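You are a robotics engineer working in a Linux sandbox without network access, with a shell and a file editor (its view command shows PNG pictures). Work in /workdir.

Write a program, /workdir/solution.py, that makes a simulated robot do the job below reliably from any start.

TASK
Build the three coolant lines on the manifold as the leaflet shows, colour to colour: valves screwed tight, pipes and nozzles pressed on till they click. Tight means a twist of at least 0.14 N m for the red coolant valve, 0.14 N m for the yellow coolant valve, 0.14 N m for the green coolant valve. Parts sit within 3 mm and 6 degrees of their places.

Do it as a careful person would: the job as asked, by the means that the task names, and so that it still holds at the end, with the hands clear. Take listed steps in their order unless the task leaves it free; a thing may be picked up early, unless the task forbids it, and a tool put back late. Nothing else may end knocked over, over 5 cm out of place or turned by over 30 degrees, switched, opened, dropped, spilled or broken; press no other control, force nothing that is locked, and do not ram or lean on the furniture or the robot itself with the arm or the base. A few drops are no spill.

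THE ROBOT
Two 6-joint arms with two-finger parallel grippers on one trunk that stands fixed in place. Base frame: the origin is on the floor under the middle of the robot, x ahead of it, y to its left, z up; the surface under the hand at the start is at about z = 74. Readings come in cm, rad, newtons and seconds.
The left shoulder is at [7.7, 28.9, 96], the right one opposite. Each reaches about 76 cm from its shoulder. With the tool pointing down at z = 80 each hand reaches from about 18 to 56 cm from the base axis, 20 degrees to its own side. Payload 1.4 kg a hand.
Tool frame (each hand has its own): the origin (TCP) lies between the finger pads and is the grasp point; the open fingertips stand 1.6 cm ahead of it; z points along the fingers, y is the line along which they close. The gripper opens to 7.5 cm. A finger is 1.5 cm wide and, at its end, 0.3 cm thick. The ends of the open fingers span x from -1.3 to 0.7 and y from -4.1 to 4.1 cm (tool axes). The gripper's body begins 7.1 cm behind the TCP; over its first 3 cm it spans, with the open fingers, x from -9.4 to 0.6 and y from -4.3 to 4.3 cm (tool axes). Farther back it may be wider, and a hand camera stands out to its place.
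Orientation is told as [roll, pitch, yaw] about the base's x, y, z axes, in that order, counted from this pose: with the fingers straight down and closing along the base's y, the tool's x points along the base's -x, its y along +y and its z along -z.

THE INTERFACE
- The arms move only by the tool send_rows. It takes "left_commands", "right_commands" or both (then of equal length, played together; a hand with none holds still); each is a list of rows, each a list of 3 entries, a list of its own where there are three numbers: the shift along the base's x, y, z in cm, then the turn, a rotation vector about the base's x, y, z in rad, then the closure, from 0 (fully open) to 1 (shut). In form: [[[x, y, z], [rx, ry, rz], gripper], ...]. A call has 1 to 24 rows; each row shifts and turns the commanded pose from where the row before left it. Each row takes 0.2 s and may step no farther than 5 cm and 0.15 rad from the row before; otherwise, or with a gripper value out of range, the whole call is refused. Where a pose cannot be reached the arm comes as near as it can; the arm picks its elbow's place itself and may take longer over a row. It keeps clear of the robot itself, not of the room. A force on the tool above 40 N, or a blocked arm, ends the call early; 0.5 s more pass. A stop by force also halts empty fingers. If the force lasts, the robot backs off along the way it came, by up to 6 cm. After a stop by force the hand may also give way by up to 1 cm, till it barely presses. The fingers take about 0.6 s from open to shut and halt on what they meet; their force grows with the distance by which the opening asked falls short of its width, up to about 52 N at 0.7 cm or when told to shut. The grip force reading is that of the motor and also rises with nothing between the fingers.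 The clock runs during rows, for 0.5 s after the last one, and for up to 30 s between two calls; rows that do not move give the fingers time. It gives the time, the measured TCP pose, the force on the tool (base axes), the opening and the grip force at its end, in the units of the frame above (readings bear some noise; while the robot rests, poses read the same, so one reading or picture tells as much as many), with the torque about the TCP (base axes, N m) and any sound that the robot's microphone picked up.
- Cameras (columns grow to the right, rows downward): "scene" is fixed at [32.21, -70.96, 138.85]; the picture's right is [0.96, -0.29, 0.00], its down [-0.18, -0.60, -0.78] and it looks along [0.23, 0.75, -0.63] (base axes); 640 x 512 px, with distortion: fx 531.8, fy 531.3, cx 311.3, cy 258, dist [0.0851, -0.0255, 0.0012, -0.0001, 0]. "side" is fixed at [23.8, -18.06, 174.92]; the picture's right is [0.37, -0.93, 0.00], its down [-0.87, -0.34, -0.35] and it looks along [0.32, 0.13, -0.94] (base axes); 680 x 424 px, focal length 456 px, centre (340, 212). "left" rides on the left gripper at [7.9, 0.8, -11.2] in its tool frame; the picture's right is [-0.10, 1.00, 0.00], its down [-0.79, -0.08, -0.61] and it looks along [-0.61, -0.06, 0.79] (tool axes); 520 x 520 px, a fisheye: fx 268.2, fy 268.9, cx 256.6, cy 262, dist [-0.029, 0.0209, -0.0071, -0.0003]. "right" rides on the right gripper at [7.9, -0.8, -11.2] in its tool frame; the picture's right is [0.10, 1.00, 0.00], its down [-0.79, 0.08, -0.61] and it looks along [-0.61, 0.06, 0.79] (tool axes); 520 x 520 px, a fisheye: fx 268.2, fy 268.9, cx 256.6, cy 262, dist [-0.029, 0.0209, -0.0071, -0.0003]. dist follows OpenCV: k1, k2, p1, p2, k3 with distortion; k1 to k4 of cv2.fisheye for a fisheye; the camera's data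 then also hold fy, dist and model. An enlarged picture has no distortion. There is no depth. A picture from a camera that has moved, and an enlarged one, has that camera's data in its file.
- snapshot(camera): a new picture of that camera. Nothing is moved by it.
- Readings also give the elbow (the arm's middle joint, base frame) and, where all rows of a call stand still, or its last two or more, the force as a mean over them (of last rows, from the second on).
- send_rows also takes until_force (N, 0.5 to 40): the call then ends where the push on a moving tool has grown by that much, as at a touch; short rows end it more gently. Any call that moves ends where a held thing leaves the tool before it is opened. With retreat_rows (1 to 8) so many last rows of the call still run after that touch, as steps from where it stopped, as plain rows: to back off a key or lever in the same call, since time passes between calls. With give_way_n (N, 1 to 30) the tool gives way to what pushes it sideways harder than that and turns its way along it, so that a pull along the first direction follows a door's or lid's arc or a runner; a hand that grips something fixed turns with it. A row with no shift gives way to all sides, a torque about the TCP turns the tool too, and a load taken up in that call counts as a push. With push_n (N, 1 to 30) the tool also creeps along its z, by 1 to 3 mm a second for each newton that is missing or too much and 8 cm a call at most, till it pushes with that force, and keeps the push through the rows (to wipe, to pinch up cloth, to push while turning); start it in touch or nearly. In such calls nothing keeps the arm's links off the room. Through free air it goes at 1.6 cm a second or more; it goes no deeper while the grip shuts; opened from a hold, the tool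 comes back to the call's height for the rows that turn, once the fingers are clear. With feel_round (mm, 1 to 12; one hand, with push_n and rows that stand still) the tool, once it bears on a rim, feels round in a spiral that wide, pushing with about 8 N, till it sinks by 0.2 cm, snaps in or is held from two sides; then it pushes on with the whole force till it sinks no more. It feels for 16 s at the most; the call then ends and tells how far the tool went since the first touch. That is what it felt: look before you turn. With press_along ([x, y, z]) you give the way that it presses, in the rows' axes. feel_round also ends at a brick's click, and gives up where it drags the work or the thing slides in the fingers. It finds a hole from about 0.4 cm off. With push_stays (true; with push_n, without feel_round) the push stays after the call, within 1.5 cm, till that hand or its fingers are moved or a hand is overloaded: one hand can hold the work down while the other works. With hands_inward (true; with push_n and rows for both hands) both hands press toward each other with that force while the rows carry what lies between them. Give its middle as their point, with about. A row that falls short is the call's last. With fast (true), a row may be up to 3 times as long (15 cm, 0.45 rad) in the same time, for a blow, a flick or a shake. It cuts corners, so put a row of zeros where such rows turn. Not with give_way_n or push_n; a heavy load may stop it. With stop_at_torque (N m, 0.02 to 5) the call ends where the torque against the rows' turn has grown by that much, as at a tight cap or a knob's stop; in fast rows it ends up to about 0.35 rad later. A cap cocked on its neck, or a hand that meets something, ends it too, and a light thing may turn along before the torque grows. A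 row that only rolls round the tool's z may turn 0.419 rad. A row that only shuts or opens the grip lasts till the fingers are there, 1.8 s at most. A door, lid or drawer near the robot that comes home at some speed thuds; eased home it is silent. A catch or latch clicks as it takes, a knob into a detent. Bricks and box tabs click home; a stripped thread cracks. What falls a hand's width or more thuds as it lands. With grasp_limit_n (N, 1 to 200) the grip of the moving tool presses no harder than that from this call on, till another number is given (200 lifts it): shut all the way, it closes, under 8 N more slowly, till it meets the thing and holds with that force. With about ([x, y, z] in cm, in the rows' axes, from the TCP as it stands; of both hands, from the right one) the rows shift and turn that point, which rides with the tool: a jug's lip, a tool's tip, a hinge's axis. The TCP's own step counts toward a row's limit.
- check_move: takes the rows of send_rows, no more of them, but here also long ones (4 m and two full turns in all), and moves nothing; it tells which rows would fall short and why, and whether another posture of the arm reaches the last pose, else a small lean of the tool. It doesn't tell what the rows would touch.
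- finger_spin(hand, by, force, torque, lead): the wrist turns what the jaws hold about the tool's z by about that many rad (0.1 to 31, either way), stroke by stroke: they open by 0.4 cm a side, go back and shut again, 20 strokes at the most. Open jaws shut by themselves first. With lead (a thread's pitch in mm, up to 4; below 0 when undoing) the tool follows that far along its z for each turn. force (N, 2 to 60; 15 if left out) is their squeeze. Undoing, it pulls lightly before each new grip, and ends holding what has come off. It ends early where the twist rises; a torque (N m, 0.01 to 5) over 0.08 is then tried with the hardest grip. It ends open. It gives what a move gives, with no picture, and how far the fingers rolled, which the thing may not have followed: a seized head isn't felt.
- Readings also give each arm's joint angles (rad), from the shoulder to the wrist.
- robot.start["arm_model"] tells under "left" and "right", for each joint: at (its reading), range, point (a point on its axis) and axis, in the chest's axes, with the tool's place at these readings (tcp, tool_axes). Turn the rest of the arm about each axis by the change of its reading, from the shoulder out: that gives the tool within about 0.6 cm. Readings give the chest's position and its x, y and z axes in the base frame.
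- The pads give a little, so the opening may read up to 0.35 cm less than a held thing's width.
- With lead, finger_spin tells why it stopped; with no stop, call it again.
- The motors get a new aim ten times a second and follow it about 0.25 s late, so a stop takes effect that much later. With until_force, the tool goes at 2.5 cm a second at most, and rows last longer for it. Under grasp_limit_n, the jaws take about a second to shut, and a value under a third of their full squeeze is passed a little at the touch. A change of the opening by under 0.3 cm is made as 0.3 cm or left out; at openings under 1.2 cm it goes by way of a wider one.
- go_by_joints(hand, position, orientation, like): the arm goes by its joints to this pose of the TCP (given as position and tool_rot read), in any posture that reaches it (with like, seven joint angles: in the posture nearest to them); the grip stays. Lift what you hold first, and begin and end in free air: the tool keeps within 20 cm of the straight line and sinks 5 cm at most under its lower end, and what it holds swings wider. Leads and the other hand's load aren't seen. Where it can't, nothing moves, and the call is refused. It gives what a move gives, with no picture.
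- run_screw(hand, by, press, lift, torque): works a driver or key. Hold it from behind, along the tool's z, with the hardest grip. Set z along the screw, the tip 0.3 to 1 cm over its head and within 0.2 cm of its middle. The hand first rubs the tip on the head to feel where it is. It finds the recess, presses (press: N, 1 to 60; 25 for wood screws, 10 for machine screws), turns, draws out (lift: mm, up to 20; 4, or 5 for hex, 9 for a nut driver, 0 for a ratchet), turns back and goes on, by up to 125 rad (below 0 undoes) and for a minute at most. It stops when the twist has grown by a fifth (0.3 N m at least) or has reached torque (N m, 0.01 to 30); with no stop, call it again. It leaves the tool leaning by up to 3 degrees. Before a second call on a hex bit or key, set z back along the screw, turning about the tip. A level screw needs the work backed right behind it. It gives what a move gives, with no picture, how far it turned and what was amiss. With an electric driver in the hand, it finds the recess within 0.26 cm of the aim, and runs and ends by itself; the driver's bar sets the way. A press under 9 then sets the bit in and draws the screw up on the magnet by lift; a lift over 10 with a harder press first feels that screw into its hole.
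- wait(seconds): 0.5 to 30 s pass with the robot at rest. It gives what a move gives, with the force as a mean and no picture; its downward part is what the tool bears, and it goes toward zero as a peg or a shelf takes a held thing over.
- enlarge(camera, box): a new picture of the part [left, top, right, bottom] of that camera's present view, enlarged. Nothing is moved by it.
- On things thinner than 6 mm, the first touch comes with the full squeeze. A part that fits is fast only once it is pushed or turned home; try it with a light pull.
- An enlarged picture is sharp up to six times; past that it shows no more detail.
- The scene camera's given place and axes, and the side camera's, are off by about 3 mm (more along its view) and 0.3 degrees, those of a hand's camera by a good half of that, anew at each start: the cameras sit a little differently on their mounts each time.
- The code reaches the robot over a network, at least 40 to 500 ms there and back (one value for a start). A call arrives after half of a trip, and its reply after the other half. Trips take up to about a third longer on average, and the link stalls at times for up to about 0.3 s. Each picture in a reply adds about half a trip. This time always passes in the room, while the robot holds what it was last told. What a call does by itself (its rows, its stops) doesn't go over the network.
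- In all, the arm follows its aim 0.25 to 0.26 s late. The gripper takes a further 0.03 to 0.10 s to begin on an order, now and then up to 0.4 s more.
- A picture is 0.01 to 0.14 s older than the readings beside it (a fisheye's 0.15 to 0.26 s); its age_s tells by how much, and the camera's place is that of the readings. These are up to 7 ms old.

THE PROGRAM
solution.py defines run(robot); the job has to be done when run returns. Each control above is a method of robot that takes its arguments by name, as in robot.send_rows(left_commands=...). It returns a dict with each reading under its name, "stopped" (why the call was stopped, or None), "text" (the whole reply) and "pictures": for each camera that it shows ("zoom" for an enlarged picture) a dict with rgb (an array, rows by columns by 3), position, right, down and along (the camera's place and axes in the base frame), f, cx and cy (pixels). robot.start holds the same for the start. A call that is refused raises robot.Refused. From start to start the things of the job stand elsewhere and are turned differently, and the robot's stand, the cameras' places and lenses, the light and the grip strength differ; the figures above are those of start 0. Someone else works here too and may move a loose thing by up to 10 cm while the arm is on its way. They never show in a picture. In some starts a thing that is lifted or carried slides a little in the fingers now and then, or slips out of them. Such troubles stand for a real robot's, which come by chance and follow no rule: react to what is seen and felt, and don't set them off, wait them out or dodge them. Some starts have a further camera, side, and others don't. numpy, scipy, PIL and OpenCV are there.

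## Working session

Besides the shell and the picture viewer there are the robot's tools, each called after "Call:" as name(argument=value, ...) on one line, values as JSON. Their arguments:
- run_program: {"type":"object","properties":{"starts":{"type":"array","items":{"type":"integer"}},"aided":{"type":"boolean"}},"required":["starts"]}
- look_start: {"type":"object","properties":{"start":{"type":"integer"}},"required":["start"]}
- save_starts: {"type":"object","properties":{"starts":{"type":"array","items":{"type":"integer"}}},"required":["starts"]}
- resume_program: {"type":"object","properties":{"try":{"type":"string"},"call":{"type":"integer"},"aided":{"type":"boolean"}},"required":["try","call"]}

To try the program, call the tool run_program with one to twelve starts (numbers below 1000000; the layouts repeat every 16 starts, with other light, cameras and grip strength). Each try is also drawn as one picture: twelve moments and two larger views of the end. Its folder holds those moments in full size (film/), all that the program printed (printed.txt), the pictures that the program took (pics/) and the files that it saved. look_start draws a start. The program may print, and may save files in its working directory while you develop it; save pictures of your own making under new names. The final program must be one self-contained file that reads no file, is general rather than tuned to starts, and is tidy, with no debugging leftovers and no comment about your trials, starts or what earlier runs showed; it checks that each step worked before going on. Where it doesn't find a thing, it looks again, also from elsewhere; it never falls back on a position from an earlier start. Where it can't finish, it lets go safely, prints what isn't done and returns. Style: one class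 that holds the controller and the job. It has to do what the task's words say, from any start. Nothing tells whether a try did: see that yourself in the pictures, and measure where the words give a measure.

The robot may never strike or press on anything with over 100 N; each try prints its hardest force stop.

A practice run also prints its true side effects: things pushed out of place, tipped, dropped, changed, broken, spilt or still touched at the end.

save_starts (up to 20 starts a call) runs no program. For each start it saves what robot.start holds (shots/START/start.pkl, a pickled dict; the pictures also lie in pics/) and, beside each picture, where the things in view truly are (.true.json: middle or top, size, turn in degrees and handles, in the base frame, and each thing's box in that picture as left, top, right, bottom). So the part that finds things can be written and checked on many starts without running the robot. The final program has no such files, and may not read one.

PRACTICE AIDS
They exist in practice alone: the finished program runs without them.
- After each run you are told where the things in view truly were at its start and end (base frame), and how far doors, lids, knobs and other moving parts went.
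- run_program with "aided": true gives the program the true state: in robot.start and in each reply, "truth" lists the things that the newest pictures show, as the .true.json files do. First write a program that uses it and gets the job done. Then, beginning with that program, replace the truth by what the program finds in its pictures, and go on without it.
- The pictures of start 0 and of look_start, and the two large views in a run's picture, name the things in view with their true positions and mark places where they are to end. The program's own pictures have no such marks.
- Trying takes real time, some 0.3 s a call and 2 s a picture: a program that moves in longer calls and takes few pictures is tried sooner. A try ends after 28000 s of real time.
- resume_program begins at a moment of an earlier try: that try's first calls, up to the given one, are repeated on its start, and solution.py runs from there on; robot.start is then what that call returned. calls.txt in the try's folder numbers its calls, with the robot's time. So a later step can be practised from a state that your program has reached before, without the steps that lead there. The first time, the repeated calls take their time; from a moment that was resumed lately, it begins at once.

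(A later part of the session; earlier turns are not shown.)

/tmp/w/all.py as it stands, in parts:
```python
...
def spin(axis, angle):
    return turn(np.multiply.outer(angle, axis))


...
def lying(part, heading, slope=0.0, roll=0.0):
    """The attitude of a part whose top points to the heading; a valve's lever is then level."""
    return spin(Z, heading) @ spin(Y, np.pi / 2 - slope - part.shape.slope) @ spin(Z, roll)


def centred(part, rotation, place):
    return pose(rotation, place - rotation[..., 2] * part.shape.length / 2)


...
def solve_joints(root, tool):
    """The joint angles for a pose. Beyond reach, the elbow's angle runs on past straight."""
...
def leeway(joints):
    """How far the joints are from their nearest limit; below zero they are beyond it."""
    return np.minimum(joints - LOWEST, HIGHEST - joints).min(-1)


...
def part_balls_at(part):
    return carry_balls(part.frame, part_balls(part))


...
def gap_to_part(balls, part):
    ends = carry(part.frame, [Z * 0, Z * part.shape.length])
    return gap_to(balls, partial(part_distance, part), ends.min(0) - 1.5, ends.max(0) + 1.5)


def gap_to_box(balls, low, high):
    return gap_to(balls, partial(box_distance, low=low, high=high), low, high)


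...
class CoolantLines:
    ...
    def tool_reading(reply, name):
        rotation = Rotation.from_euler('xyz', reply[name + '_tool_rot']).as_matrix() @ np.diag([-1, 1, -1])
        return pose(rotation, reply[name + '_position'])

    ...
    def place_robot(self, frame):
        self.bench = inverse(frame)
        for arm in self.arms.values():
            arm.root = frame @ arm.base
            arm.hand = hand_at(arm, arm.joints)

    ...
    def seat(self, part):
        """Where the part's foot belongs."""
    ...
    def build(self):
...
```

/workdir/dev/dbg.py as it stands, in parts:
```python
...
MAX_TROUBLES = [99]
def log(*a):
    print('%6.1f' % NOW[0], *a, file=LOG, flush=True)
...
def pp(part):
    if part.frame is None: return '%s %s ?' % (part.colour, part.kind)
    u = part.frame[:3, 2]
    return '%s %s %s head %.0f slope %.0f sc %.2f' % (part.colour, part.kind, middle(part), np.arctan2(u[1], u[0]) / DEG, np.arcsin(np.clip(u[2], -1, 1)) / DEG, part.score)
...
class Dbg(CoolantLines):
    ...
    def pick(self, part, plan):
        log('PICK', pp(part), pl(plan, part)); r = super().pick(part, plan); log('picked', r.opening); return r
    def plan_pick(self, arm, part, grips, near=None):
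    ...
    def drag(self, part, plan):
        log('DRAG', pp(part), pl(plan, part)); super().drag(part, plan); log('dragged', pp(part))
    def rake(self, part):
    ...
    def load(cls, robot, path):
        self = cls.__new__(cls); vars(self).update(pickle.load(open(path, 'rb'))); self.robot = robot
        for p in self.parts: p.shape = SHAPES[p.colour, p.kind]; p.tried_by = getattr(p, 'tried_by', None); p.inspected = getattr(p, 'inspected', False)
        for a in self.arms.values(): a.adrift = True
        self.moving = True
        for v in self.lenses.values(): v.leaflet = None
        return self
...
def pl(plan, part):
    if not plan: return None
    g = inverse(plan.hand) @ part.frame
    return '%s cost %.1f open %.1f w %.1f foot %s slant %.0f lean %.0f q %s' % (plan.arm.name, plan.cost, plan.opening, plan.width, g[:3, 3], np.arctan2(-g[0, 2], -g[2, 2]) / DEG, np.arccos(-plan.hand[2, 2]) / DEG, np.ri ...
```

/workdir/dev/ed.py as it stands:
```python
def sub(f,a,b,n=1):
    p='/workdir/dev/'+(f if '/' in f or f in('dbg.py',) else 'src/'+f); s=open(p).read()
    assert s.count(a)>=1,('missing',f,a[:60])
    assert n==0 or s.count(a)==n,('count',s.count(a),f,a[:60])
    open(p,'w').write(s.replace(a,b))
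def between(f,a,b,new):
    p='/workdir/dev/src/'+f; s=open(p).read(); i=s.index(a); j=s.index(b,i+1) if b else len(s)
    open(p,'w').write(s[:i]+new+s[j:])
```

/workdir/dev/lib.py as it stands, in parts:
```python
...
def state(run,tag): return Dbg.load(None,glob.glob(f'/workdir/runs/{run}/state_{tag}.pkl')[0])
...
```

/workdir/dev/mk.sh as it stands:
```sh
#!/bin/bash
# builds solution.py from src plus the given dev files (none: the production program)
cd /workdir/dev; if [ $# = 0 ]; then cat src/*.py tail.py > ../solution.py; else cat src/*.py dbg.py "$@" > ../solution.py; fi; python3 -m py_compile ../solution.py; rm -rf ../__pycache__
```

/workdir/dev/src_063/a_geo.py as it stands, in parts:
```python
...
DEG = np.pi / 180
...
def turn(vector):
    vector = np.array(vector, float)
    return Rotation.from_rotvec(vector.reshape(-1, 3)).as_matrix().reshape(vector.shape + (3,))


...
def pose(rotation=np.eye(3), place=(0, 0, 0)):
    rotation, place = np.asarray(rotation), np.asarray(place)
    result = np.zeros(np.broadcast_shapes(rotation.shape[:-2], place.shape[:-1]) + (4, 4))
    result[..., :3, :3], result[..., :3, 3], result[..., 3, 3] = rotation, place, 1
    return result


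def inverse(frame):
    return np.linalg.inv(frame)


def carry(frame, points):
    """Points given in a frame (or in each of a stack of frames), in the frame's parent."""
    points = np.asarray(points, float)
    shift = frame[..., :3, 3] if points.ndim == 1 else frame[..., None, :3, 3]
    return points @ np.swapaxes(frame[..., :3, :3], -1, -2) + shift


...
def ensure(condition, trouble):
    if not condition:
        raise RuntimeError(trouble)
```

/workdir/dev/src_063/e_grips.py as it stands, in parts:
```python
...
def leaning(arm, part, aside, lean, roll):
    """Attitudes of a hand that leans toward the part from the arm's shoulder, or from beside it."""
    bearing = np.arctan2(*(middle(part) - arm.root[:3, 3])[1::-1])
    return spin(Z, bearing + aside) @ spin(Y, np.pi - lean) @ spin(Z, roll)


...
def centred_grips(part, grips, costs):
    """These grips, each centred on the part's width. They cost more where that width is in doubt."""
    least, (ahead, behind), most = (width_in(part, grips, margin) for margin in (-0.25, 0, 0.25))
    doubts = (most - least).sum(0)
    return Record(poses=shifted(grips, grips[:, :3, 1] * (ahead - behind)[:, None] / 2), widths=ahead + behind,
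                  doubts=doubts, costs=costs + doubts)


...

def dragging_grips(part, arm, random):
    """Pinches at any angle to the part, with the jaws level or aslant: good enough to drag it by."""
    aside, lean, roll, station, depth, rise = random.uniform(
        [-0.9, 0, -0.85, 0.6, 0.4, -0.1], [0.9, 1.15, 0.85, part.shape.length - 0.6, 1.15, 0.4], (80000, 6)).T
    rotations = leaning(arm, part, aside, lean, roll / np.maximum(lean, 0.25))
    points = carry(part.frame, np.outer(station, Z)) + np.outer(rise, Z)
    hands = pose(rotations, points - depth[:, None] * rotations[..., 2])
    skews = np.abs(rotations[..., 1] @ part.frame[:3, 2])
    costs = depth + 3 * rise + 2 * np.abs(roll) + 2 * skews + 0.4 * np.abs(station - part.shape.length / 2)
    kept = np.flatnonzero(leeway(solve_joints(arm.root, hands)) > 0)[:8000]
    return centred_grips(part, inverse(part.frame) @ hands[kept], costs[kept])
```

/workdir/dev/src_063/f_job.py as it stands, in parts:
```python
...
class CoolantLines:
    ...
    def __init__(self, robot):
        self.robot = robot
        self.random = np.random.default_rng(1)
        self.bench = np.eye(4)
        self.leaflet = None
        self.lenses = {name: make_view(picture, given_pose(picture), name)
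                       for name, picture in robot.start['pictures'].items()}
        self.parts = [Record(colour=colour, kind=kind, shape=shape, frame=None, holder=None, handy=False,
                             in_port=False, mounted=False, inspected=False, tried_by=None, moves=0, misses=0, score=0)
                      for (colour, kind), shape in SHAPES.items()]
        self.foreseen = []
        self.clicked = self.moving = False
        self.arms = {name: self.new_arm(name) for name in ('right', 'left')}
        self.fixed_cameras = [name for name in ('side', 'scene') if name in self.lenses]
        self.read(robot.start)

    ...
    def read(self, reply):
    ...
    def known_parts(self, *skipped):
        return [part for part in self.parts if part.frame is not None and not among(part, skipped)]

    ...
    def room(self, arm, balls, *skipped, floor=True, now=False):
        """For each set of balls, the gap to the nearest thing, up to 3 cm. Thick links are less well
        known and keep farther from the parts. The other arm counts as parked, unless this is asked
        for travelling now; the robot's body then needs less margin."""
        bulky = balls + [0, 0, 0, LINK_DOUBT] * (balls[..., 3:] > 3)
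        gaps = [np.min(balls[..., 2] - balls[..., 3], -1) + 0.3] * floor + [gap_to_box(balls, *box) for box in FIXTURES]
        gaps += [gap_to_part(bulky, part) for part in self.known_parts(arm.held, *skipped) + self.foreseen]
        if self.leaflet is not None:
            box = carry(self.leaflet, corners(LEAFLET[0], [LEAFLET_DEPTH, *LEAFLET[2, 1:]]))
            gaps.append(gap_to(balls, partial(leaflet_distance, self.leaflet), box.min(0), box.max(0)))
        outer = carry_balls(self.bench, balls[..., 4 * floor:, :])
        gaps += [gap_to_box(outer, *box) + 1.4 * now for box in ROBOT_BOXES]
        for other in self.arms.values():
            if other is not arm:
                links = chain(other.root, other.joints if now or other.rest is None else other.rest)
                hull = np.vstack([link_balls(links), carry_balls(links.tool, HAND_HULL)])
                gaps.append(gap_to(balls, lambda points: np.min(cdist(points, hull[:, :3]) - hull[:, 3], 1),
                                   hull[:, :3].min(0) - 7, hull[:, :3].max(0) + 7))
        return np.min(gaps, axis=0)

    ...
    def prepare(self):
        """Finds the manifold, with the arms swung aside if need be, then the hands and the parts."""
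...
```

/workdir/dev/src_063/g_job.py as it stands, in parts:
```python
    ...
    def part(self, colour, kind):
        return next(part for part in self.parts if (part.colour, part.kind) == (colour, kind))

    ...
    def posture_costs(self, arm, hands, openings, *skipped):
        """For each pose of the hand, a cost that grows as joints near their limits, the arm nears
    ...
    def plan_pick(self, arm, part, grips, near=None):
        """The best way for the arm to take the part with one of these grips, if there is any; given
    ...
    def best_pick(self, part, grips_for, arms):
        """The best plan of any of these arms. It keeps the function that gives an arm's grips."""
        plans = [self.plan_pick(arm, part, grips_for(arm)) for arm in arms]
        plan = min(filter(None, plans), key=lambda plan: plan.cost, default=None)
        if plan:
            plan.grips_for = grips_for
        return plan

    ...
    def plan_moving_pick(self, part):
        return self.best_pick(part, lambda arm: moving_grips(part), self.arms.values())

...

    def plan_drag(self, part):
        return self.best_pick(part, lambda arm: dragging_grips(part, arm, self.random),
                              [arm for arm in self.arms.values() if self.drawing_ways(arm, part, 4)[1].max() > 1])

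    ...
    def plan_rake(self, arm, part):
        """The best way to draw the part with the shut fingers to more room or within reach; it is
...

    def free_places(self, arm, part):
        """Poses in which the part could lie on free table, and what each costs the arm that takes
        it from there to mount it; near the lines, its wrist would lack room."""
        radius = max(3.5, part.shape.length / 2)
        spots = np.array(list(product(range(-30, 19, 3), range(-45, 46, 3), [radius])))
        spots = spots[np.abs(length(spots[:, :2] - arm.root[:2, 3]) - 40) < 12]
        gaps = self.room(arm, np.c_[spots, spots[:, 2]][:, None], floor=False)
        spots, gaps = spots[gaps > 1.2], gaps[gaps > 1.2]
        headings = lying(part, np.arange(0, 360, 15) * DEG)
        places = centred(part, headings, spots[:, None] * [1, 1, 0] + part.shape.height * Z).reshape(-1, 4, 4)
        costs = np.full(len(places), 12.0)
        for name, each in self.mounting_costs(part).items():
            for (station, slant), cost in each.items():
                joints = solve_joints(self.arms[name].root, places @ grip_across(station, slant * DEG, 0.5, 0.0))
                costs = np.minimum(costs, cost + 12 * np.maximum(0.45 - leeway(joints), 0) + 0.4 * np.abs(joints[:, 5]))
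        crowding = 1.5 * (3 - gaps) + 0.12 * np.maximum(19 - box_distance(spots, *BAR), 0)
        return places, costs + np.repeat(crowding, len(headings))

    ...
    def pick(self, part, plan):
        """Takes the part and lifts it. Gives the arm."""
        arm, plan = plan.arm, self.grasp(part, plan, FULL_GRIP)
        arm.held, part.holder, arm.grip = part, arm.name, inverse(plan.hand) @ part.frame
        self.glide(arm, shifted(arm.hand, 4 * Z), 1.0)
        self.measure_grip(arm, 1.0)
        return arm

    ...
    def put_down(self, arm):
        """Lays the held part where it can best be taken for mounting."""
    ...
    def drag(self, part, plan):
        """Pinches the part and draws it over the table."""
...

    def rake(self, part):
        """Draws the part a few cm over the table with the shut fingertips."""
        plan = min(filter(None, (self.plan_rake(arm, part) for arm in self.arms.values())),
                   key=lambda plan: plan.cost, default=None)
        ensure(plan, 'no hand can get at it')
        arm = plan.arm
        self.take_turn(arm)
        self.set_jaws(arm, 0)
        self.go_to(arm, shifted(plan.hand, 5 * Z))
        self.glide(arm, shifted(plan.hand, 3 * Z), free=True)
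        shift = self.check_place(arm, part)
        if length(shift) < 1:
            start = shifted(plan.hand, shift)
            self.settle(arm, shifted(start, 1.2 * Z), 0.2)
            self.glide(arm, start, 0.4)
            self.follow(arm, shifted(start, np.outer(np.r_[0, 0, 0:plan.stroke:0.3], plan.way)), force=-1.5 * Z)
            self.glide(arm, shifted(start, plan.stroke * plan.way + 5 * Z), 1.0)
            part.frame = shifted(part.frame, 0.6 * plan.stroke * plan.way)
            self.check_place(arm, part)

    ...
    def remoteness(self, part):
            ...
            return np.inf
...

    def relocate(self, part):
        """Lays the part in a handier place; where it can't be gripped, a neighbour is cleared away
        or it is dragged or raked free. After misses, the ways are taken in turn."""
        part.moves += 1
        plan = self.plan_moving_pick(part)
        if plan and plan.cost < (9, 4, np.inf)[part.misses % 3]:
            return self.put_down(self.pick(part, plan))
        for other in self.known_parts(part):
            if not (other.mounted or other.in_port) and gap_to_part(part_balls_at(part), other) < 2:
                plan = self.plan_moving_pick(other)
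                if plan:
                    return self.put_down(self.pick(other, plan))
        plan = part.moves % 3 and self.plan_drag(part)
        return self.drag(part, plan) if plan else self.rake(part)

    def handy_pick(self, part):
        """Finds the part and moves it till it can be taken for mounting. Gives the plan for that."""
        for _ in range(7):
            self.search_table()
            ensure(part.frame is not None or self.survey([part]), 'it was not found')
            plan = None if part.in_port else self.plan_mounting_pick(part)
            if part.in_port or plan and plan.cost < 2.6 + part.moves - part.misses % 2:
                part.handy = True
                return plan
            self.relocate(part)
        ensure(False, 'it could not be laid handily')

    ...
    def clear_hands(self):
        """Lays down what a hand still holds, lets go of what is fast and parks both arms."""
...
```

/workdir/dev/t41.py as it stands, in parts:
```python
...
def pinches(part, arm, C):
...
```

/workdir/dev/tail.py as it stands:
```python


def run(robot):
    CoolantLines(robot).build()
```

```bash
cd /workdir/dev; cat > /tmp/e1.py <<'E'
exec(open('/workdir/dev/ed.py').read())
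between('e_grips.py', 'def dragging_grips', None, '''def pinches(part, arm, choices):
    """Grips at any angle to the part, with the jaws level or aslant: good enough to drag it by. Gives
    those within reach, and their rows of (aside, lean, roll, station, depth, rise)."""
    aside, lean, roll, station, depth, rise = choices.T
    rotations = leaning(arm, part, aside, lean, roll / np.maximum(lean, 0.25))
    points = carry(part.frame, np.outer(station, Z)) + np.outer(rise, Z)
    hands = pose(rotations, points - depth[:, None] * rotations[..., 2])
    skews = np.abs(rotations[..., 1] @ part.frame[:3, 2])
    costs = depth + 3 * rise + 2 * np.abs(roll) + 2 * skews + 0.4 * np.abs(station - part.shape.length / 2)
    kept = np.flatnonzero(leeway(solve_joints(arm.root, hands)) > 0)[:8000]
    return centred_grips(part, inverse(part.frame) @ hands[kept], costs[kept]), choices[kept]
''')
sub('g_job.py', '''    def plan_drag(self, part):
        return self.best_pick(part, lambda arm: dragging_grips(part, arm, self.random),
''', '''    def dragging_grips(self, arm, part):
        """Pinches that are drawn at random, then twice more near the best so far."""
        bounds = np.array([[-0.9, 0, -0.85, 0.6, 0.4, -0.1], [0.9, 1.15, 0.85, part.shape.length - 0.6, 1.15, 0.4]])
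        grips, choices = pinches(part, arm, self.random.uniform(*bounds, (80000, 6)))
        for spread in (0.06, 0.03):
            costs = grips.costs + self.posture_costs(arm, part.frame @ grips.poses, grips.widths + 1.3)
            best = choices[np.argsort(costs)[:min(100, np.isfinite(costs).sum())]]
            near = self.random.normal(best, spread * np.ptp(bounds, axis=0), (30, *best.shape))
            grips, choices = pinches(part, arm, np.vstack([best, *np.clip(near, *bounds)]))
        return grips

    def plan_drag(self, part):
        return self.best_pick(part, lambda arm: self.dragging_grips(arm, part),
''')
sub('g_job.py', '''    def rake(self, part):
        """Draws the part a few cm over the table with the shut fingertips."""
        plan = min(filter(None, (self.plan_rake(arm, part) for arm in self.arms.values())),
                   key=lambda plan: plan.cost, default=None)
        ensure(plan, 'no hand can get at it')
        arm = plan.arm
''', '''    def rake(self, part, plan):
        """Draws the part a few cm over the table with the shut fingertips."""
        arm = plan.arm
''')
sub('g_job.py', '''        plans = [self.plan_pick(arm, part, grips_for(arm)) for arm in arms]
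        plan = min(filter(None, plans), key=lambda plan: plan.cost, default=None)
''', '''        plan = cheapest(self.plan_pick(arm, part, grips_for(arm)) for arm in arms)
''')
between('g_job.py', '    def relocate(self, part):', '    def handy_pick', '''    def dislodge(self, part):
        """Picks the part up; where it can't be gripped, a neighbour is picked instead or it is dragged
        or raked free. After misses, the ways are taken in turn. Tells whether there was a way."""
        plan = self.plan_moving_pick(part)
        if plan and plan.cost < (9, 4, np.inf)[part.misses % 3] + 3 * self.leniency:
            self.pick(part, plan)
            return True
        for other in self.known_parts(part):
            if not (other.mounted or other.in_port) and gap_to_part(part_balls_at(part), other) < 2:
                plan = self.plan_moving_pick(other)
                if plan:
                    self.pick(other, plan)
                    return True
        plan = (part.moves % 3 or self.leniency) and self.plan_drag(part)
        if plan and plan.cost < 5.5 + 4 * self.leniency:
            self.drag(part, plan)
            return True
        plan = cheapest(self.plan_rake(arm, part) for arm in self.arms.values())
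        if plan:
            self.rake(part, plan)
        return bool(plan)

    def relocate(self, part):
        """Moves the part to a handier place. Where the hands have no room for that, their margin from
        the leaflet and from the robot's body is given up bit by bit."""
        part.moves += 1
        try:
            while not self.dislodge(part):
                self.leniency += 0.7
                ensure(self.leniency < 2.5, 'no hand can get at it')
        finally:
            self.leniency = 0
        for arm in self.arms.values():
            if arm.held:
                self.put_down(arm)

''')
sub('f_job.py', "        self.foreseen = []\n", "        self.foreseen, self.leniency = [], 0\n")
sub('f_job.py', "box.min(0), box.max(0)))\n", "box.min(0), box.max(0)) + self.leniency)\n")
sub('f_job.py', "gap_to_box(outer, *box) + 1.4 * now for box", "gap_to_box(outer, *box) + min(self.leniency + 1.4 * now, 1.4) for box")
sub('dbg.py', '''    def rake(self, part):
        log('RAKE', pp(part)); super().rake(part);''', '''    def dislodge(self, part):
        if self.leniency: log('LENIENCY', self.leniency)
        return super().dislodge(part)
    def rake(self, part, plan):
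        log('RAKE', pp(part)); super().rake(part, plan);''')
sub('dbg.py', "        self.moving = True\n", "        self.moving = True; self.leniency = 0\n")
E
python3 /tmp/e1.py; grep -n "^def " src/a_geo.py; grep -n "def among" -B8 -A6 src/*.py; grep -n "key=lambda plan" src/*.py
```

```text
25:def turn(vector):
30:def spin(axis, angle):
34:def pose(rotation=np.eye(3), place=(0, 0, 0)):
41:def inverse(frame):
45:def carry(frame, points):
52:def moved(frame, twist, pivot=None):
60:def shifted(frame, shift):
64:def twist_between(start, end):
69:def length(vectors):
73:def unit(vectors):
77:def angle_between(a, b):
81:def aligning(a, b):
86:def wrapped(angle):
90:def circle(radius, height=0.0, count=32):
95:def corners(low, high):
99:def box_distance(points, low, high):
104:def among(thing, things):
108:def longest_run(flags):
115:def ensure(condition, trouble):
src/a_geo.py-96-    return np.array(list(product(*zip(low, high))), float)
src/a_geo.py-97-
src/a_geo.py-98-
src/a_geo.py-99-def box_distance(points, low, high):
src/a_geo.py-100-    beyond = np.maximum(np.subtract(low, points), points - high)
src/a_geo.py-101-    return length(np.maximum(beyond, 0)) + np.minimum(beyond.max(-1), 0)
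src/a_geo.py-102-
src/a_geo.py-103-
src/a_geo.py:104:def among(thing, things):
src/a_geo.py-105-    return int(any(thing is other for other in things))
src/a_geo.py-106-
src/a_geo.py-107-
src/a_geo.py-108-def longest_run(flags):
src/a_geo.py-109-    """The indices of the longest unbroken run of true flags round a circle."""
src/a_geo.py-110-    twice = np.tile(flags, 2)
src/g_job.py:90:        for plan in sorted(plans, key=lambda plan: plan.cost):
```

```bash
cd /workdir/dev; cat > /tmp/e2.py <<'E'
exec(open('/workdir/dev/ed.py').read())
between('g_job.py', '    def dislodge(self, part):', '    def handy_pick', '''    def ways_to_move(self, part):
        """Gives steps that may free the part, each with the thing to move and its plan, if any: a pick
        of it or of a neighbour, then a drag or a rake with less and less margin from the leaflet and the
        robot's body. After misses, the ways are taken in turn."""
        plan = self.plan_moving_pick(part)
        if plan and plan.cost < (9, 4, np.inf)[part.misses % 3]:
            yield self.pick, part, plan
        for other in self.known_parts(part):
            if not (other.mounted or other.in_port) and gap_to_part(part_balls_at(part), other) < 2:
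                yield self.pick, other, self.plan_moving_pick(other)
        steps = [(self.drag, self.plan_drag), (self.rake, self.best_rake)][::1 if part.moves % 3 else -1]
        for leniency in (0.7, 1.4, 2.1):
            self.leniency = leniency
            for step, planner in steps + [(self.pick, self.plan_moving_pick)]:
                yield step, part, planner(part)
        ensure(False, 'no hand can get at it')

    def relocate(self, part):
        """Moves the part to a handier place, or a neighbour out of its way."""
        part.moves += 1
        try:
            step, thing, plan = next(way for way in self.ways_to_move(part) if way[2])
            step(thing, plan)
        finally:
            self.leniency = 0
        if thing.holder:
            self.put_down(plan.arm)

''')
sub('g_job.py', '''    def free_places(self''', '''    def best_rake(self, part):
        return cheapest(self.plan_rake(arm, part) for arm in self.arms.values())

    def free_places(self''')
sub('a_geo.py', '''def longest_run''', '''def cheapest(plans):
    return min(filter(None, plans), key=lambda plan: plan.cost, default=None)


def longest_run''')
sub('dbg.py', '''    def dislodge(self, part):
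        if self.leniency: log('LENIENCY', self.leniency)
        return super().dislodge(part)
''', '')
sub('dbg.py', "log('RAKE', pp(part))", "log('RAKE', pp(part), 'len', self.leniency)")
sub('dbg.py', "log('DRAG', pp(part),", "log('DRAG', pp(part), 'len', self.leniency,")
sub('dbg.py', "log('PICK', pp(part),", "log('PICK', pp(part), 'len', self.leniency,")
E
python3 /tmp/e2.py; awk 'length>120' src/*.py; cat > t42.py <<'E'
exec(open('/workdir/dev/lib.py').read())
job = state('055_start211', '08'); arm = job.arms['right']
v = job.part('green','valve'); v0 = v.frame; p = job.part('yellow','pipe')
def cases():
    for k in range(3): v.frame = v0; yield 'valve0', v
    for roll in (0, np.pi):
        v.frame = centred(v, lying(v, 126*DEG, 0, roll), np.array([30.2,25.9,1.2])); yield 'valve1', v
    p.frame = centred(p, lying(p, 128*DEG), np.array([-12.9,-10,1.2])); yield 'pipe', p
for name, q in cases():
    t = time.process_time(); q.moves = 1; job.leniency = 0
    try:
        for step, thing, plan in job.ways_to_move(q):
            if plan:
                print(name, job.leniency, step.__name__, pl(plan, q) if step.__name__ != 'rake' else plan.cost, '%.1fs' % (time.process_time() - t))
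                if name == 'valve0': break
    except RuntimeError: pass
E
python3 t42.py
```

```text
valve0 0.7 drag right cost 5.0 open 5.0 w 3.2 foot [-2.19  2.47  3.3 ] slant -38 lean 52 q [-1. 83. 31. 21. 27. 21.] 3.2s
valve0 0.7 drag right cost 4.9 open 5.7 w 3.9 foot [-1.54  1.59  2.85] slant -40 lean 54 q [-1. 84. 32. 16. 22.  7.] 2.9s
valve0 0.7 drag right cost 5.1 open 5.9 w 4.1 foot [-1.32  2.01  2.91] slant -33 lean 54 q [-2. 83. 33. 16. 25. 23.] 3.2s
valve1 2.1 drag right cost 7.9 open 6.3 w 4.5 foot [-1.45 -2.91  3.09] slant -43 lean 54 q [-2. 84. 29. 21. 28. 28.] 9.4s
pipe 1.4 drag left cost 5.5 open 4.1 w 2.3 foot [-7.42  2.53  9.88] slant -41 lean 52 q [-71.  65.  64.   6.  36.  21.] 11.3s
pipe 1.4 pick right cost 7.0 open 3.2 w 2.3 foot [11.32 -0.    5.17] slant 70 lean 23 q [ 31.  26. 146.  33.   8. -53.] 14.2s
pipe 2.1 drag left cost 5.3 open 4.2 w 2.4 foot [-7.14  3.48  9.61] slant -41 lean 53 q [-70.  67.  60.  10.  40.  26.] 18.3s
   0.0 rake plan left cost -3.8 stroke 1.77 way [0.5  0.87] tip [-0.85 -0.79  2.28] lean 57 [-72.  79.  38.  14.  40.   8.]
pipe 2.1 rake -3.7628362947525833 20.7s
pipe 2.1 pick right cost 7.0 open 3.2 w 2.3 foot [11.32 -0.    5.17] slant 70 lean 23 q [ 31.  26. 146.  33.   8. -53.] 21.7s
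```

```bash
cd /workdir/dev; cat > x42.py <<'E'
@guarded
def run(robot):
    MAX_TROUBLES[0] = 8
    robot.start = pickle.load(open('/workdir/shots/243/start.pkl', 'rb'))
    job = Dbg(robot); r = robot.wait(seconds=0.5); job.read(r)
    for a in job.arms.values(): a.command = job.tool_reading(r, a.name); a.adrift = True
    job.read(r)
    for p in job.parts:
        if p.colour == 'red' or (p.colour, p.kind) == ('yellow', 'valve'):
            p.frame = pose(spin(Z, 170 * DEG), job.seat(p)); p.mounted = p.handy = True; p.in_port = p.kind == 'valve'
    job.build(); log('END cpu', time.process_time())
E
./mk.sh x42.py; tail -3 ../runs/063_start243/calls.txt
```

```text
1022 1631.8 s wait
1023 1632.8 s go_by_joints
1024 1637.3 s send_rows
```

Call:
resume_program(try="063_start243", call=1024)

```text
start 243: the program ran to its end; ended at 1661 s after 18 calls; force stops 0; side effects: none; picture: runs/065_start243/film.png
truly, at the start (base frame, cm): red coolant valve middle [44.3, -27.6, 75.2], turned -139.0 degrees; short jointed pipe middle [2.7, -53.1, 75.2], turned -112.0 degrees; red needle nozzle middle [48.1, 2.9, 74.9], turned 111.0 degrees; yellow coolant valve middle [58.3, -23.6, 75.2], turned -40.0 degrees; long jointed pipe middle [21.3, -53.0, 81.1], turned -135.0 degrees; yellow wide nozzle middle [42.4, -8.3, 75.1], turned 145.0 degrees; green coolant valve middle [73.6, -37.7, 75.2], turned -85.0 degrees; medium jointed pipe middle [16.6, -57.6, 80.1], turned -135.0 degrees; green shower nozzle middle [35.3, -49.9, 75.4], turned -88.0 degrees; leaflet middle [52.1, -55.4, 87.3], turned -134.0 degrees
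truly, at the end (base frame, cm): red coolant valve middle [39.2, -31.6, 79.9], turned 125.0 degrees; short jointed pipe middle [38.9, -31.8, 85.8], turned 122.0 degrees; red needle nozzle middle [38.9, -31.8, 91.3], turned -98.0 degrees; yellow coolant valve middle [33.9, -36.9, 79.9], turned 125.0 degrees; long jointed pipe middle [17.4, -35.1, 75.2], turned 173.0 degrees; yellow wide nozzle middle [20.8, -70.6, 75.1], turned 120.0 degrees; green coolant valve middle [73.3, -40.2, 75.1], turned 171.0 degrees; medium jointed pipe middle [16.6, -57.6, 80.1], turned -135.0 degrees; green shower nozzle middle [31.5, -8.2, 75.4], turned 16.0 degrees
Stopped: the manifold was not found.
Not done: the green valve is not mounted.
Not done: the green pipe is not mounted.
Not done: the yellow pipe is not mounted.
Not done: the red nozzle was not seen to stand upright.
Not done: the green nozzle is not mounted.
Not done: the yellow nozzle is not mounted.
```

```bash
cd /workdir/dev; cat > x42.py <<'E'
class V(Dbg):
    def find_bench(self):
        R = spin(Z, -45 * DEG); self.place_robot(inverse(pose(R, np.r_[21.3, -53.0, 74] - R @ [2.5, -19.9, 0])))
        for c in self.fixed_cameras: self.lenses[c].frame = inverse(self.bench) @ self.lenses[c].frame
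        return True
@guarded
def run(robot):
    MAX_TROUBLES[0] = 8
    robot.start = pickle.load(open('/workdir/shots/243/start.pkl', 'rb'))
    job = V(robot); r = robot.wait(seconds=0.5); job.read(r)
    for a in job.arms.values(): a.command = job.tool_reading(r, a.name); a.adrift = True
    job.read(r)
    for p in job.parts:
        if p.colour == 'red' or (p.colour, p.kind) == ('yellow', 'valve'):
            p.frame = pose(spin(Z, 170 * DEG), job.seat(p)); p.mounted = p.handy = True; p.in_port = p.kind == 'valve'
    job.build(); log('END cpu', time.process_time())
E
./mk.sh x42.py
```

```text
(no output)
```

Call:
resume_program(try="063_start243", call=1024)

```text
start 243: the program ran to its end; ended at 2048 s after 261 calls; force stops 0; side effects: none; picture: runs/066_start243/film.png
truly, at the start (base frame, cm): red coolant valve middle [44.3, -27.6, 75.2], turned -139.0 degrees; short jointed pipe middle [2.7, -53.1, 75.2], turned -112.0 degrees; red needle nozzle middle [48.1, 2.9, 74.9], turned 111.0 degrees; yellow coolant valve middle [58.3, -23.6, 75.2], turned -40.0 degrees; long jointed pipe middle [21.3, -53.0, 81.1], turned -135.0 degrees; yellow wide nozzle middle [42.4, -8.3, 75.1], turned 145.0 degrees; green coolant valve middle [73.6, -37.7, 75.2], turned -85.0 degrees; medium jointed pipe middle [16.6, -57.6, 80.1], turned -135.0 degrees; green shower nozzle middle [35.3, -49.9, 75.4], turned -88.0 degrees; leaflet middle [52.1, -55.4, 87.3], turned -134.0 degrees
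truly, at the end (base frame, cm): red coolant valve middle [39.2, -31.6, 79.9], turned 125.0 degrees; short jointed pipe middle [38.9, -31.8, 85.8], turned 122.0 degrees; red needle nozzle middle [38.9, -31.8, 91.3], turned -98.0 degrees; yellow coolant valve middle [33.9, -36.9, 79.9], turned 125.0 degrees; long jointed pipe middle [17.4, -35.1, 75.2], turned 173.0 degrees; yellow wide nozzle middle [20.8, -70.6, 75.1], turned 120.0 degrees; green coolant valve middle [73.3, -40.2, 75.1], turned 171.0 degrees; medium jointed pipe middle [16.6, -57.6, 80.1], turned -135.0 degrees; green shower nozzle middle [31.5, -8.2, 75.4], turned 16.0 degrees
The yellow pipe: the hand does not get to it.
The green valve: no hand can get at it.
The yellow pipe: the hand does not get to it.
The green valve: no hand can get at it.
The yellow pipe: the hand does not get to it.
The green valve: no hand can get at it.
The green valve: no hand can get at it.
The green valve: no hand can get at it.
Stopped: too many troubles.
Not done: the green valve is not mounted.
Not done: the green pipe is not mounted.
Not done: the yellow pipe is not mounted.
Not done: the red nozzle was not seen to stand upright.
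Not done: the green nozzle is not mounted.
Not done: the yellow nozzle is not mounted.
```

```bash
cd /workdir; grep -v "measure\|SAVED" runs/066_start243/log.txt | cut -c1-260 | head -70
```

```text
1638.6 upright ['green pipe [  2.48 -26.51   6.14] head 171 slope 90 sc 0.83']
1638.6 recognise ['side', 'scene'] yellow ['pipe', 'nozzle'] [ 14.53 -32.44   1.5 ] ['yellow nozzle [ 14.62 -32.71   1.19] head -116 slope -11 sc 0.87'] 2.1s
1638.6 recognise ['side', 'scene'] yellow ['pipe'] [ -9.23 -14.25   1.5 ] [] 1.4s
1638.6 recognise ['side', 'scene'] green ['valve', 'nozzle'] [-22.01  18.88   1.5 ] ['green nozzle [-21.91  18.9    1.32] head -53 slope 5 sc 0.90'] 4.3s
1638.6 recognise ['side', 'scene'] green ['valve'] [29.23 27.57  1.5 ] ['green valve [30.49 26.19  1.38] head 133 slope -4 sc 0.92'] 2.8s
1638.6 recognise ['scene', 'side'] yellow ['pipe'] [ -8.8  -14.84   1.5 ] [] 1.4s
1734.0 recognise ['side', 'scene'] yellow ['pipe'] [ -9.16 -14.2    1.5 ] [] 1.4s
1734.0 recognise ['scene', 'side'] yellow ['pipe'] [ -8.83 -14.91   1.5 ] [] 1.4s
1757.7 recognise ['right', 'side', 'scene'] yellow ['pipe'] [ -9.14 -14.35   1.5 ] ['yellow pipe [-12.83  -9.82   1.07] head 129 slope -2 sc 0.67'] 3.5s
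1757.7 STEP 1 handy_pick yellow pipe [-12.83  -9.82   1.07] head 129 slope -2 sc 0.67 cpu 34
1757.7 DRAG yellow pipe [-12.83  -9.82   1.07] head 129 slope -2 sc 0.67 len 1.4 left cost 7.0 open 4.1 w 2.3 foot [-7.3   2.14  9.69] slant -42 lean 53 q [-70.  65.  66.   3.  36.  18.]
1796.1   call 101 send_rows   ["left hand out of reach, approached as far as the arm can: row 17 (row 17: the arm would meet the robot's body; short by 0.6 cm and 0.017 rad)"]
1799.4   call 104 send_rows   ["left hand out of reach, approached as far as the arm can: row 1 (row 1: the arm would meet the robot's body; short by 2.0 cm and 0.035 rad)"]
1800.7 recognise ['left', 'side', 'scene'] yellow ['pipe'] [-12.83  -9.82   1.07] ['yellow pipe [-12.8   -9.93   1.26] head 128 slope 0 sc 0.55'] 0.9s
1800.7 check_place [-0.05  0.02  0.19] yellow pipe [-12.89  -9.8    1.25] head 128 slope -0 sc 0.57
1800.7 replan left cost 5.7 open 4.1 w 2.3 foot [-7.75  2.93  9.01] slant -45 lean 49 q [-70.  70.  53.  19.  38.  24.]
1810.4   call 112 send_rows   ["left hand out of reach, approached as far as the arm can: row 1 (row 1: the arm would meet the robot's body; short by 1.9 cm and 0.07 rad)"]
1811.7 recognise ['left', 'side', 'scene'] yellow ['pipe'] [-12.89  -9.8    1.25] [] 0.9s
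1811.7 check_place [ 0.06 -0.1  -0.01] yellow pipe [-12.82  -9.9    1.24] head 128 slope 0 sc 0.54
1811.7 replan left cost 5.4 open 4.1 w 2.3 foot [-7.43  2.73  9.68] slant -42 lean 51 q [-70.  67.  58.  12.  39.  22.]
1821.0   call 120 send_rows   ["left hand out of reach, approached as far as the arm can: row 1 (row 1: the arm would meet the robot's body; short by 1.0 cm and 0.087 rad)"]
1825.3   call 124 send_rows   ["left hand out of reach, approached as far as the arm can: row 1 (row 1: the arm would meet the robot's body; short by 1.6 cm and 0.052 rad)"]
1828.7   call 127 send_rows   ["left hand out of reach, approached as far as the arm can: row 1 (row 1: the arm would meet the robot's body; short by 1.5 cm and 0.052 rad)"]
1832.0   call 130 send_rows   ["left hand out of reach, approached as far as the arm can: row 1 (row 1: the arm would meet the robot's body; short by 1.4 cm and 0.035 rad)"]
1835.3   call 133 send_rows   ["left hand out of reach, approached as far as the arm can: row 1 (row 1: the arm would meet the robot's body; short by 1.5 cm and 0.035 rad)"]
1838.6   call 136 send_rows   ["left hand out of reach, approached as far as the arm can: row 1 (row 1: the arm would meet the robot's body; short by 1.6 cm and 0.035 rad)"]
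1841.9   call 139 send_rows   ["left hand out of reach, approached as far as the arm can: row 1 (row 1: the arm would meet the robot's body; short by 1.5 cm and 0.035 rad)"]
1845.2   call 142 send_rows   ["left hand out of reach, approached as far as the arm can: row 1 (row 1: the arm would meet the robot's body; short by 1.5 cm and 0.035 rad)"]
1848.5   call 145 send_rows   ["left hand out of reach, approached as far as the arm can: row 1 (row 1: the arm would meet the robot's body; short by 1.5 cm and 0.035 rad)"]
1848.5 settle 24 [-0.39 -1.15 -2.94 -0.47  1.46 -5.11]
1848.5 TROUBLE yellow pipe RuntimeError('the hand does not get to it')
1855.6 STEP 2 handy_pick green pipe [  2.48 -26.51   6.14] head 171 slope 90 sc 0.83 cpu 53
1856.9 STEP 3 handy_pick green nozzle [-21.91  18.9    1.32] head -53 slope 5 sc 0.90 cpu 55
1856.9 STEP 4 handy_pick yellow nozzle [ 14.62 -32.71   1.19] head -116 slope -11 sc 0.87 cpu 56
1856.9 STEP 5 handy_pick green valve [30.49 26.19  1.38] head 133 slope -4 sc 0.92 cpu 58
1856.9 TROUBLE green valve RuntimeError('no hand can get at it')
1856.9 STEP 6 handy_pick yellow pipe [-12.82  -9.9    1.24] head 128 slope 0 sc 0.54 cpu 66
1856.9 DRAG yellow pipe [-12.82  -9.9    1.24] head 128 slope 0 sc 0.54 len 1.4 left cost 5.4 open 4.1 w 2.3 foot [-7.98  2.83  9.15] slant -46 lean 48 q [-70.  71.  49.  24.  37.  25.]
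1889.5   call 163 send_rows   ["left hand out of reach, approached as far as the arm can: row 17 (row 17: the arm would meet the robot's body; short by 1.1 cm and 0.035 rad)"]
1892.8   call 166 send_rows   ["left hand out of reach, approached as far as the arm can: row 1 (row 1: the arm would meet the robot's body; short by 2.1 cm and 0.052 rad)"]
1894.1 recognise ['left', 'side', 'scene'] yellow ['pipe'] [-12.82  -9.9    1.24] ['yellow pipe [-12.8   -9.94   1.22] head 128 slope 0 sc 0.61'] 1.1s
1894.1 check_place [ 0.03 -0.05 -0.03] yellow pipe [-12.79  -9.95   1.21] head 128 slope -0 sc 0.59
1894.1 replan left cost 5.6 open 4.1 w 2.3 foot [-7.57  2.79  9.56] slant -43 lean 50 q [-70.  68.  56.  15.  38.  23.]
1903.8   call 174 send_rows   ["left hand out of reach, approached as far as the arm can: row 1 (row 1: the arm would meet the robot's body; short by 2.1 cm and 0.017 rad)"]
1905.2 recognise ['left', 'side', 'scene'] yellow ['pipe'] [-12.79  -9.95   1.21] ['yellow pipe [-12.77  -9.96   1.21] head 128 slope -0 sc 0.57'] 1.0s
1905.2 check_place [ 0.02  0.   -0.  ] yellow pipe [-12.77  -9.95   1.21] head 128 slope -0 sc 0.58
1905.2 replan left cost 5.4 open 4.1 w 2.3 foot [-7.29  2.86  9.86] slant -41 lean 52 q [-70.  66.  61.   9.  38.  23.]
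1914.7   call 182 send_rows   ["left hand out of reach, approached as far as the arm can: row 1 (row 1: the arm would meet the robot's body; short by 1.2 cm and 0.105 rad)"]
1919.1   call 186 send_rows   ["left hand out of reach, approached as far as the arm can: row 1 (row 1: the arm would meet the robot's body; short by 1.0 cm and 0.052 rad)"]
1922.3   call 189 send_rows   ["left hand out of reach, approached as far as the arm can: row 1 (row 1: the arm would meet the robot's body; short by 1.0 cm and 0.052 rad)"]
1925.8   call 192 send_rows   ["left hand out of reach, approached as far as the arm can: row 1 (row 1: the arm would meet the robot's body; short by 1.0 cm and 0.052 rad)"]
1929.1   call 195 send_rows   ["left hand out of reach, approached as far as the arm can: row 1 (row 1: the arm would meet the robot's body; short by 1.1 cm and 0.052 rad)"]
1932.4   call 198 send_rows   ["left hand out of reach, approached as far as the arm can: row 1 (row 1: the arm would meet the robot's body; short by 1.0 cm and 0.052 rad)"]
1935.7   call 201 send_rows   ["left hand out of reach, approached as far as the arm can: row 1 (row 1: the arm would meet the robot's body; short by 1.0 cm and 0.052 rad)"]
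1939.0   call 204 send_rows   ["left hand out of reach, approached as far as the arm can: row 1 (row 1: the arm would meet the robot's body; short by 1.1 cm and 0.052 rad)"]
1942.5   call 207 send_rows   ["left hand out of reach, approached as far as the arm can: row 1 (row 1: the arm would meet the robot's body; short by 1.1 cm and 0.052 rad)"]
1942.5 settle 24 [-0.29 -1.09 -3.21 -4.31 -4.97 -1.31]
1942.5 TROUBLE yellow pipe RuntimeError('the hand does not get to it')
1949.7 STEP 7 handy_pick green valve [30.49 26.19  1.38] head 133 slope -4 sc 0.92 cpu 83
1950.9 TROUBLE green valve RuntimeError('no hand can get at it')
1950.9 STEP 8 handy_pick yellow pipe [-12.77  -9.95   1.21] head 128 slope -0 sc 0.58 cpu 93
1950.9 rake plan left cost -5.3 stroke 2.16 way [0.26 0.97] tip [-0.6  -1.23  2.19] lean 60 [-71.  85.  28.  16.  43.  -5.]
1950.9 RAKE yellow pipe [-12.77  -9.95   1.21] head 128 slope -0 sc 0.58 len 1.4
1972.4 shut 0.0
1979.2   call 219 send_rows   ["left hand out of reach, approached as far as the arm can: row 18 (row 18: the arm would meet the robot's body; short by 0.4 cm and 0.017 rad)"]
1982.7   call 222 send_rows   ["left hand out of reach, approached as far as the arm can: row 1 (row 1: the arm would meet the robot's body; short by 0.7 cm and 0.0 rad)"]
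1984.0 recognise ['left', 'side', 'scene'] yellow ['pipe'] [-12.77  -9.95   1.21] ['yellow pipe [-12.7  -10.12   1.05] head 129 slope -1 sc 0.68'] 1.3s
1984.0 check_place [-0.03  0.11  0.02] yellow pipe [-12.8   -9.84   1.23] head 128 slope -0 sc 0.66
1991.3   call 230 send_rows   ["left hand out of reach, approached as far as the arm can: row 1 (row 1: the arm would meet the robot's body; short by 0.9 cm and 0.017 rad)"]
1994.8   call 233 send_rows   ["left hand out of reach, approached as far as the arm can: row 1 (row 1: the arm would meet the robot's body; short by 1.2 cm and 0.017 rad)"]
```

```bash
cd /workdir/dev; cat > /tmp/e3.py <<'E'
exec(open('/workdir/dev/ed.py').read())
sub('f_job.py', "min(self.leniency + 1.4 * now, 1.4)", "1.4 * now")
sub('g_job.py', '''        of it or of a neighbour, then a drag or a rake with less and less margin from the leaflet and the
        robot's body. After misses, the ways are taken in turn."""''', '''        of it or of a neighbour, then a drag or a rake with less and less margin from the leaflet. After
        misses, the ways are taken in turn."""''')
sub('d_arm.py', "200, 12", "200, 7")
E
python3 /tmp/e3.py; cat > x43.py <<'E'
class V(Dbg):
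    def pick(self, part, plan):
        log('PICKABLE', pp(part), pl(plan, part)); raise RuntimeError('pickable')
    def drag(self, part, plan):
        super().drag(part, plan)
    def set_jaws(self, arm, opening, *a):
        super().set_jaws(arm, opening, *a)
        if opening == 0 and a: self.read(self.robot.wait(seconds=0.5)); log('later', arm.opening)
@guarded
def run(robot):
    job = V(robot); job.prepare()
    part = max(job.known_parts(), key=job.remoteness)
    for k in range(4):
        log('STEP', pp(part), job.remoteness(part))
        try: job.handy_pick(part); break
        except RuntimeError as e:
            print(e); log('TROUBLE', e); part.misses += 1
            if 'pickable' in str(e): break
            job.clear_hands()
E
./mk.sh x43.py
```

```text
(no output)
```

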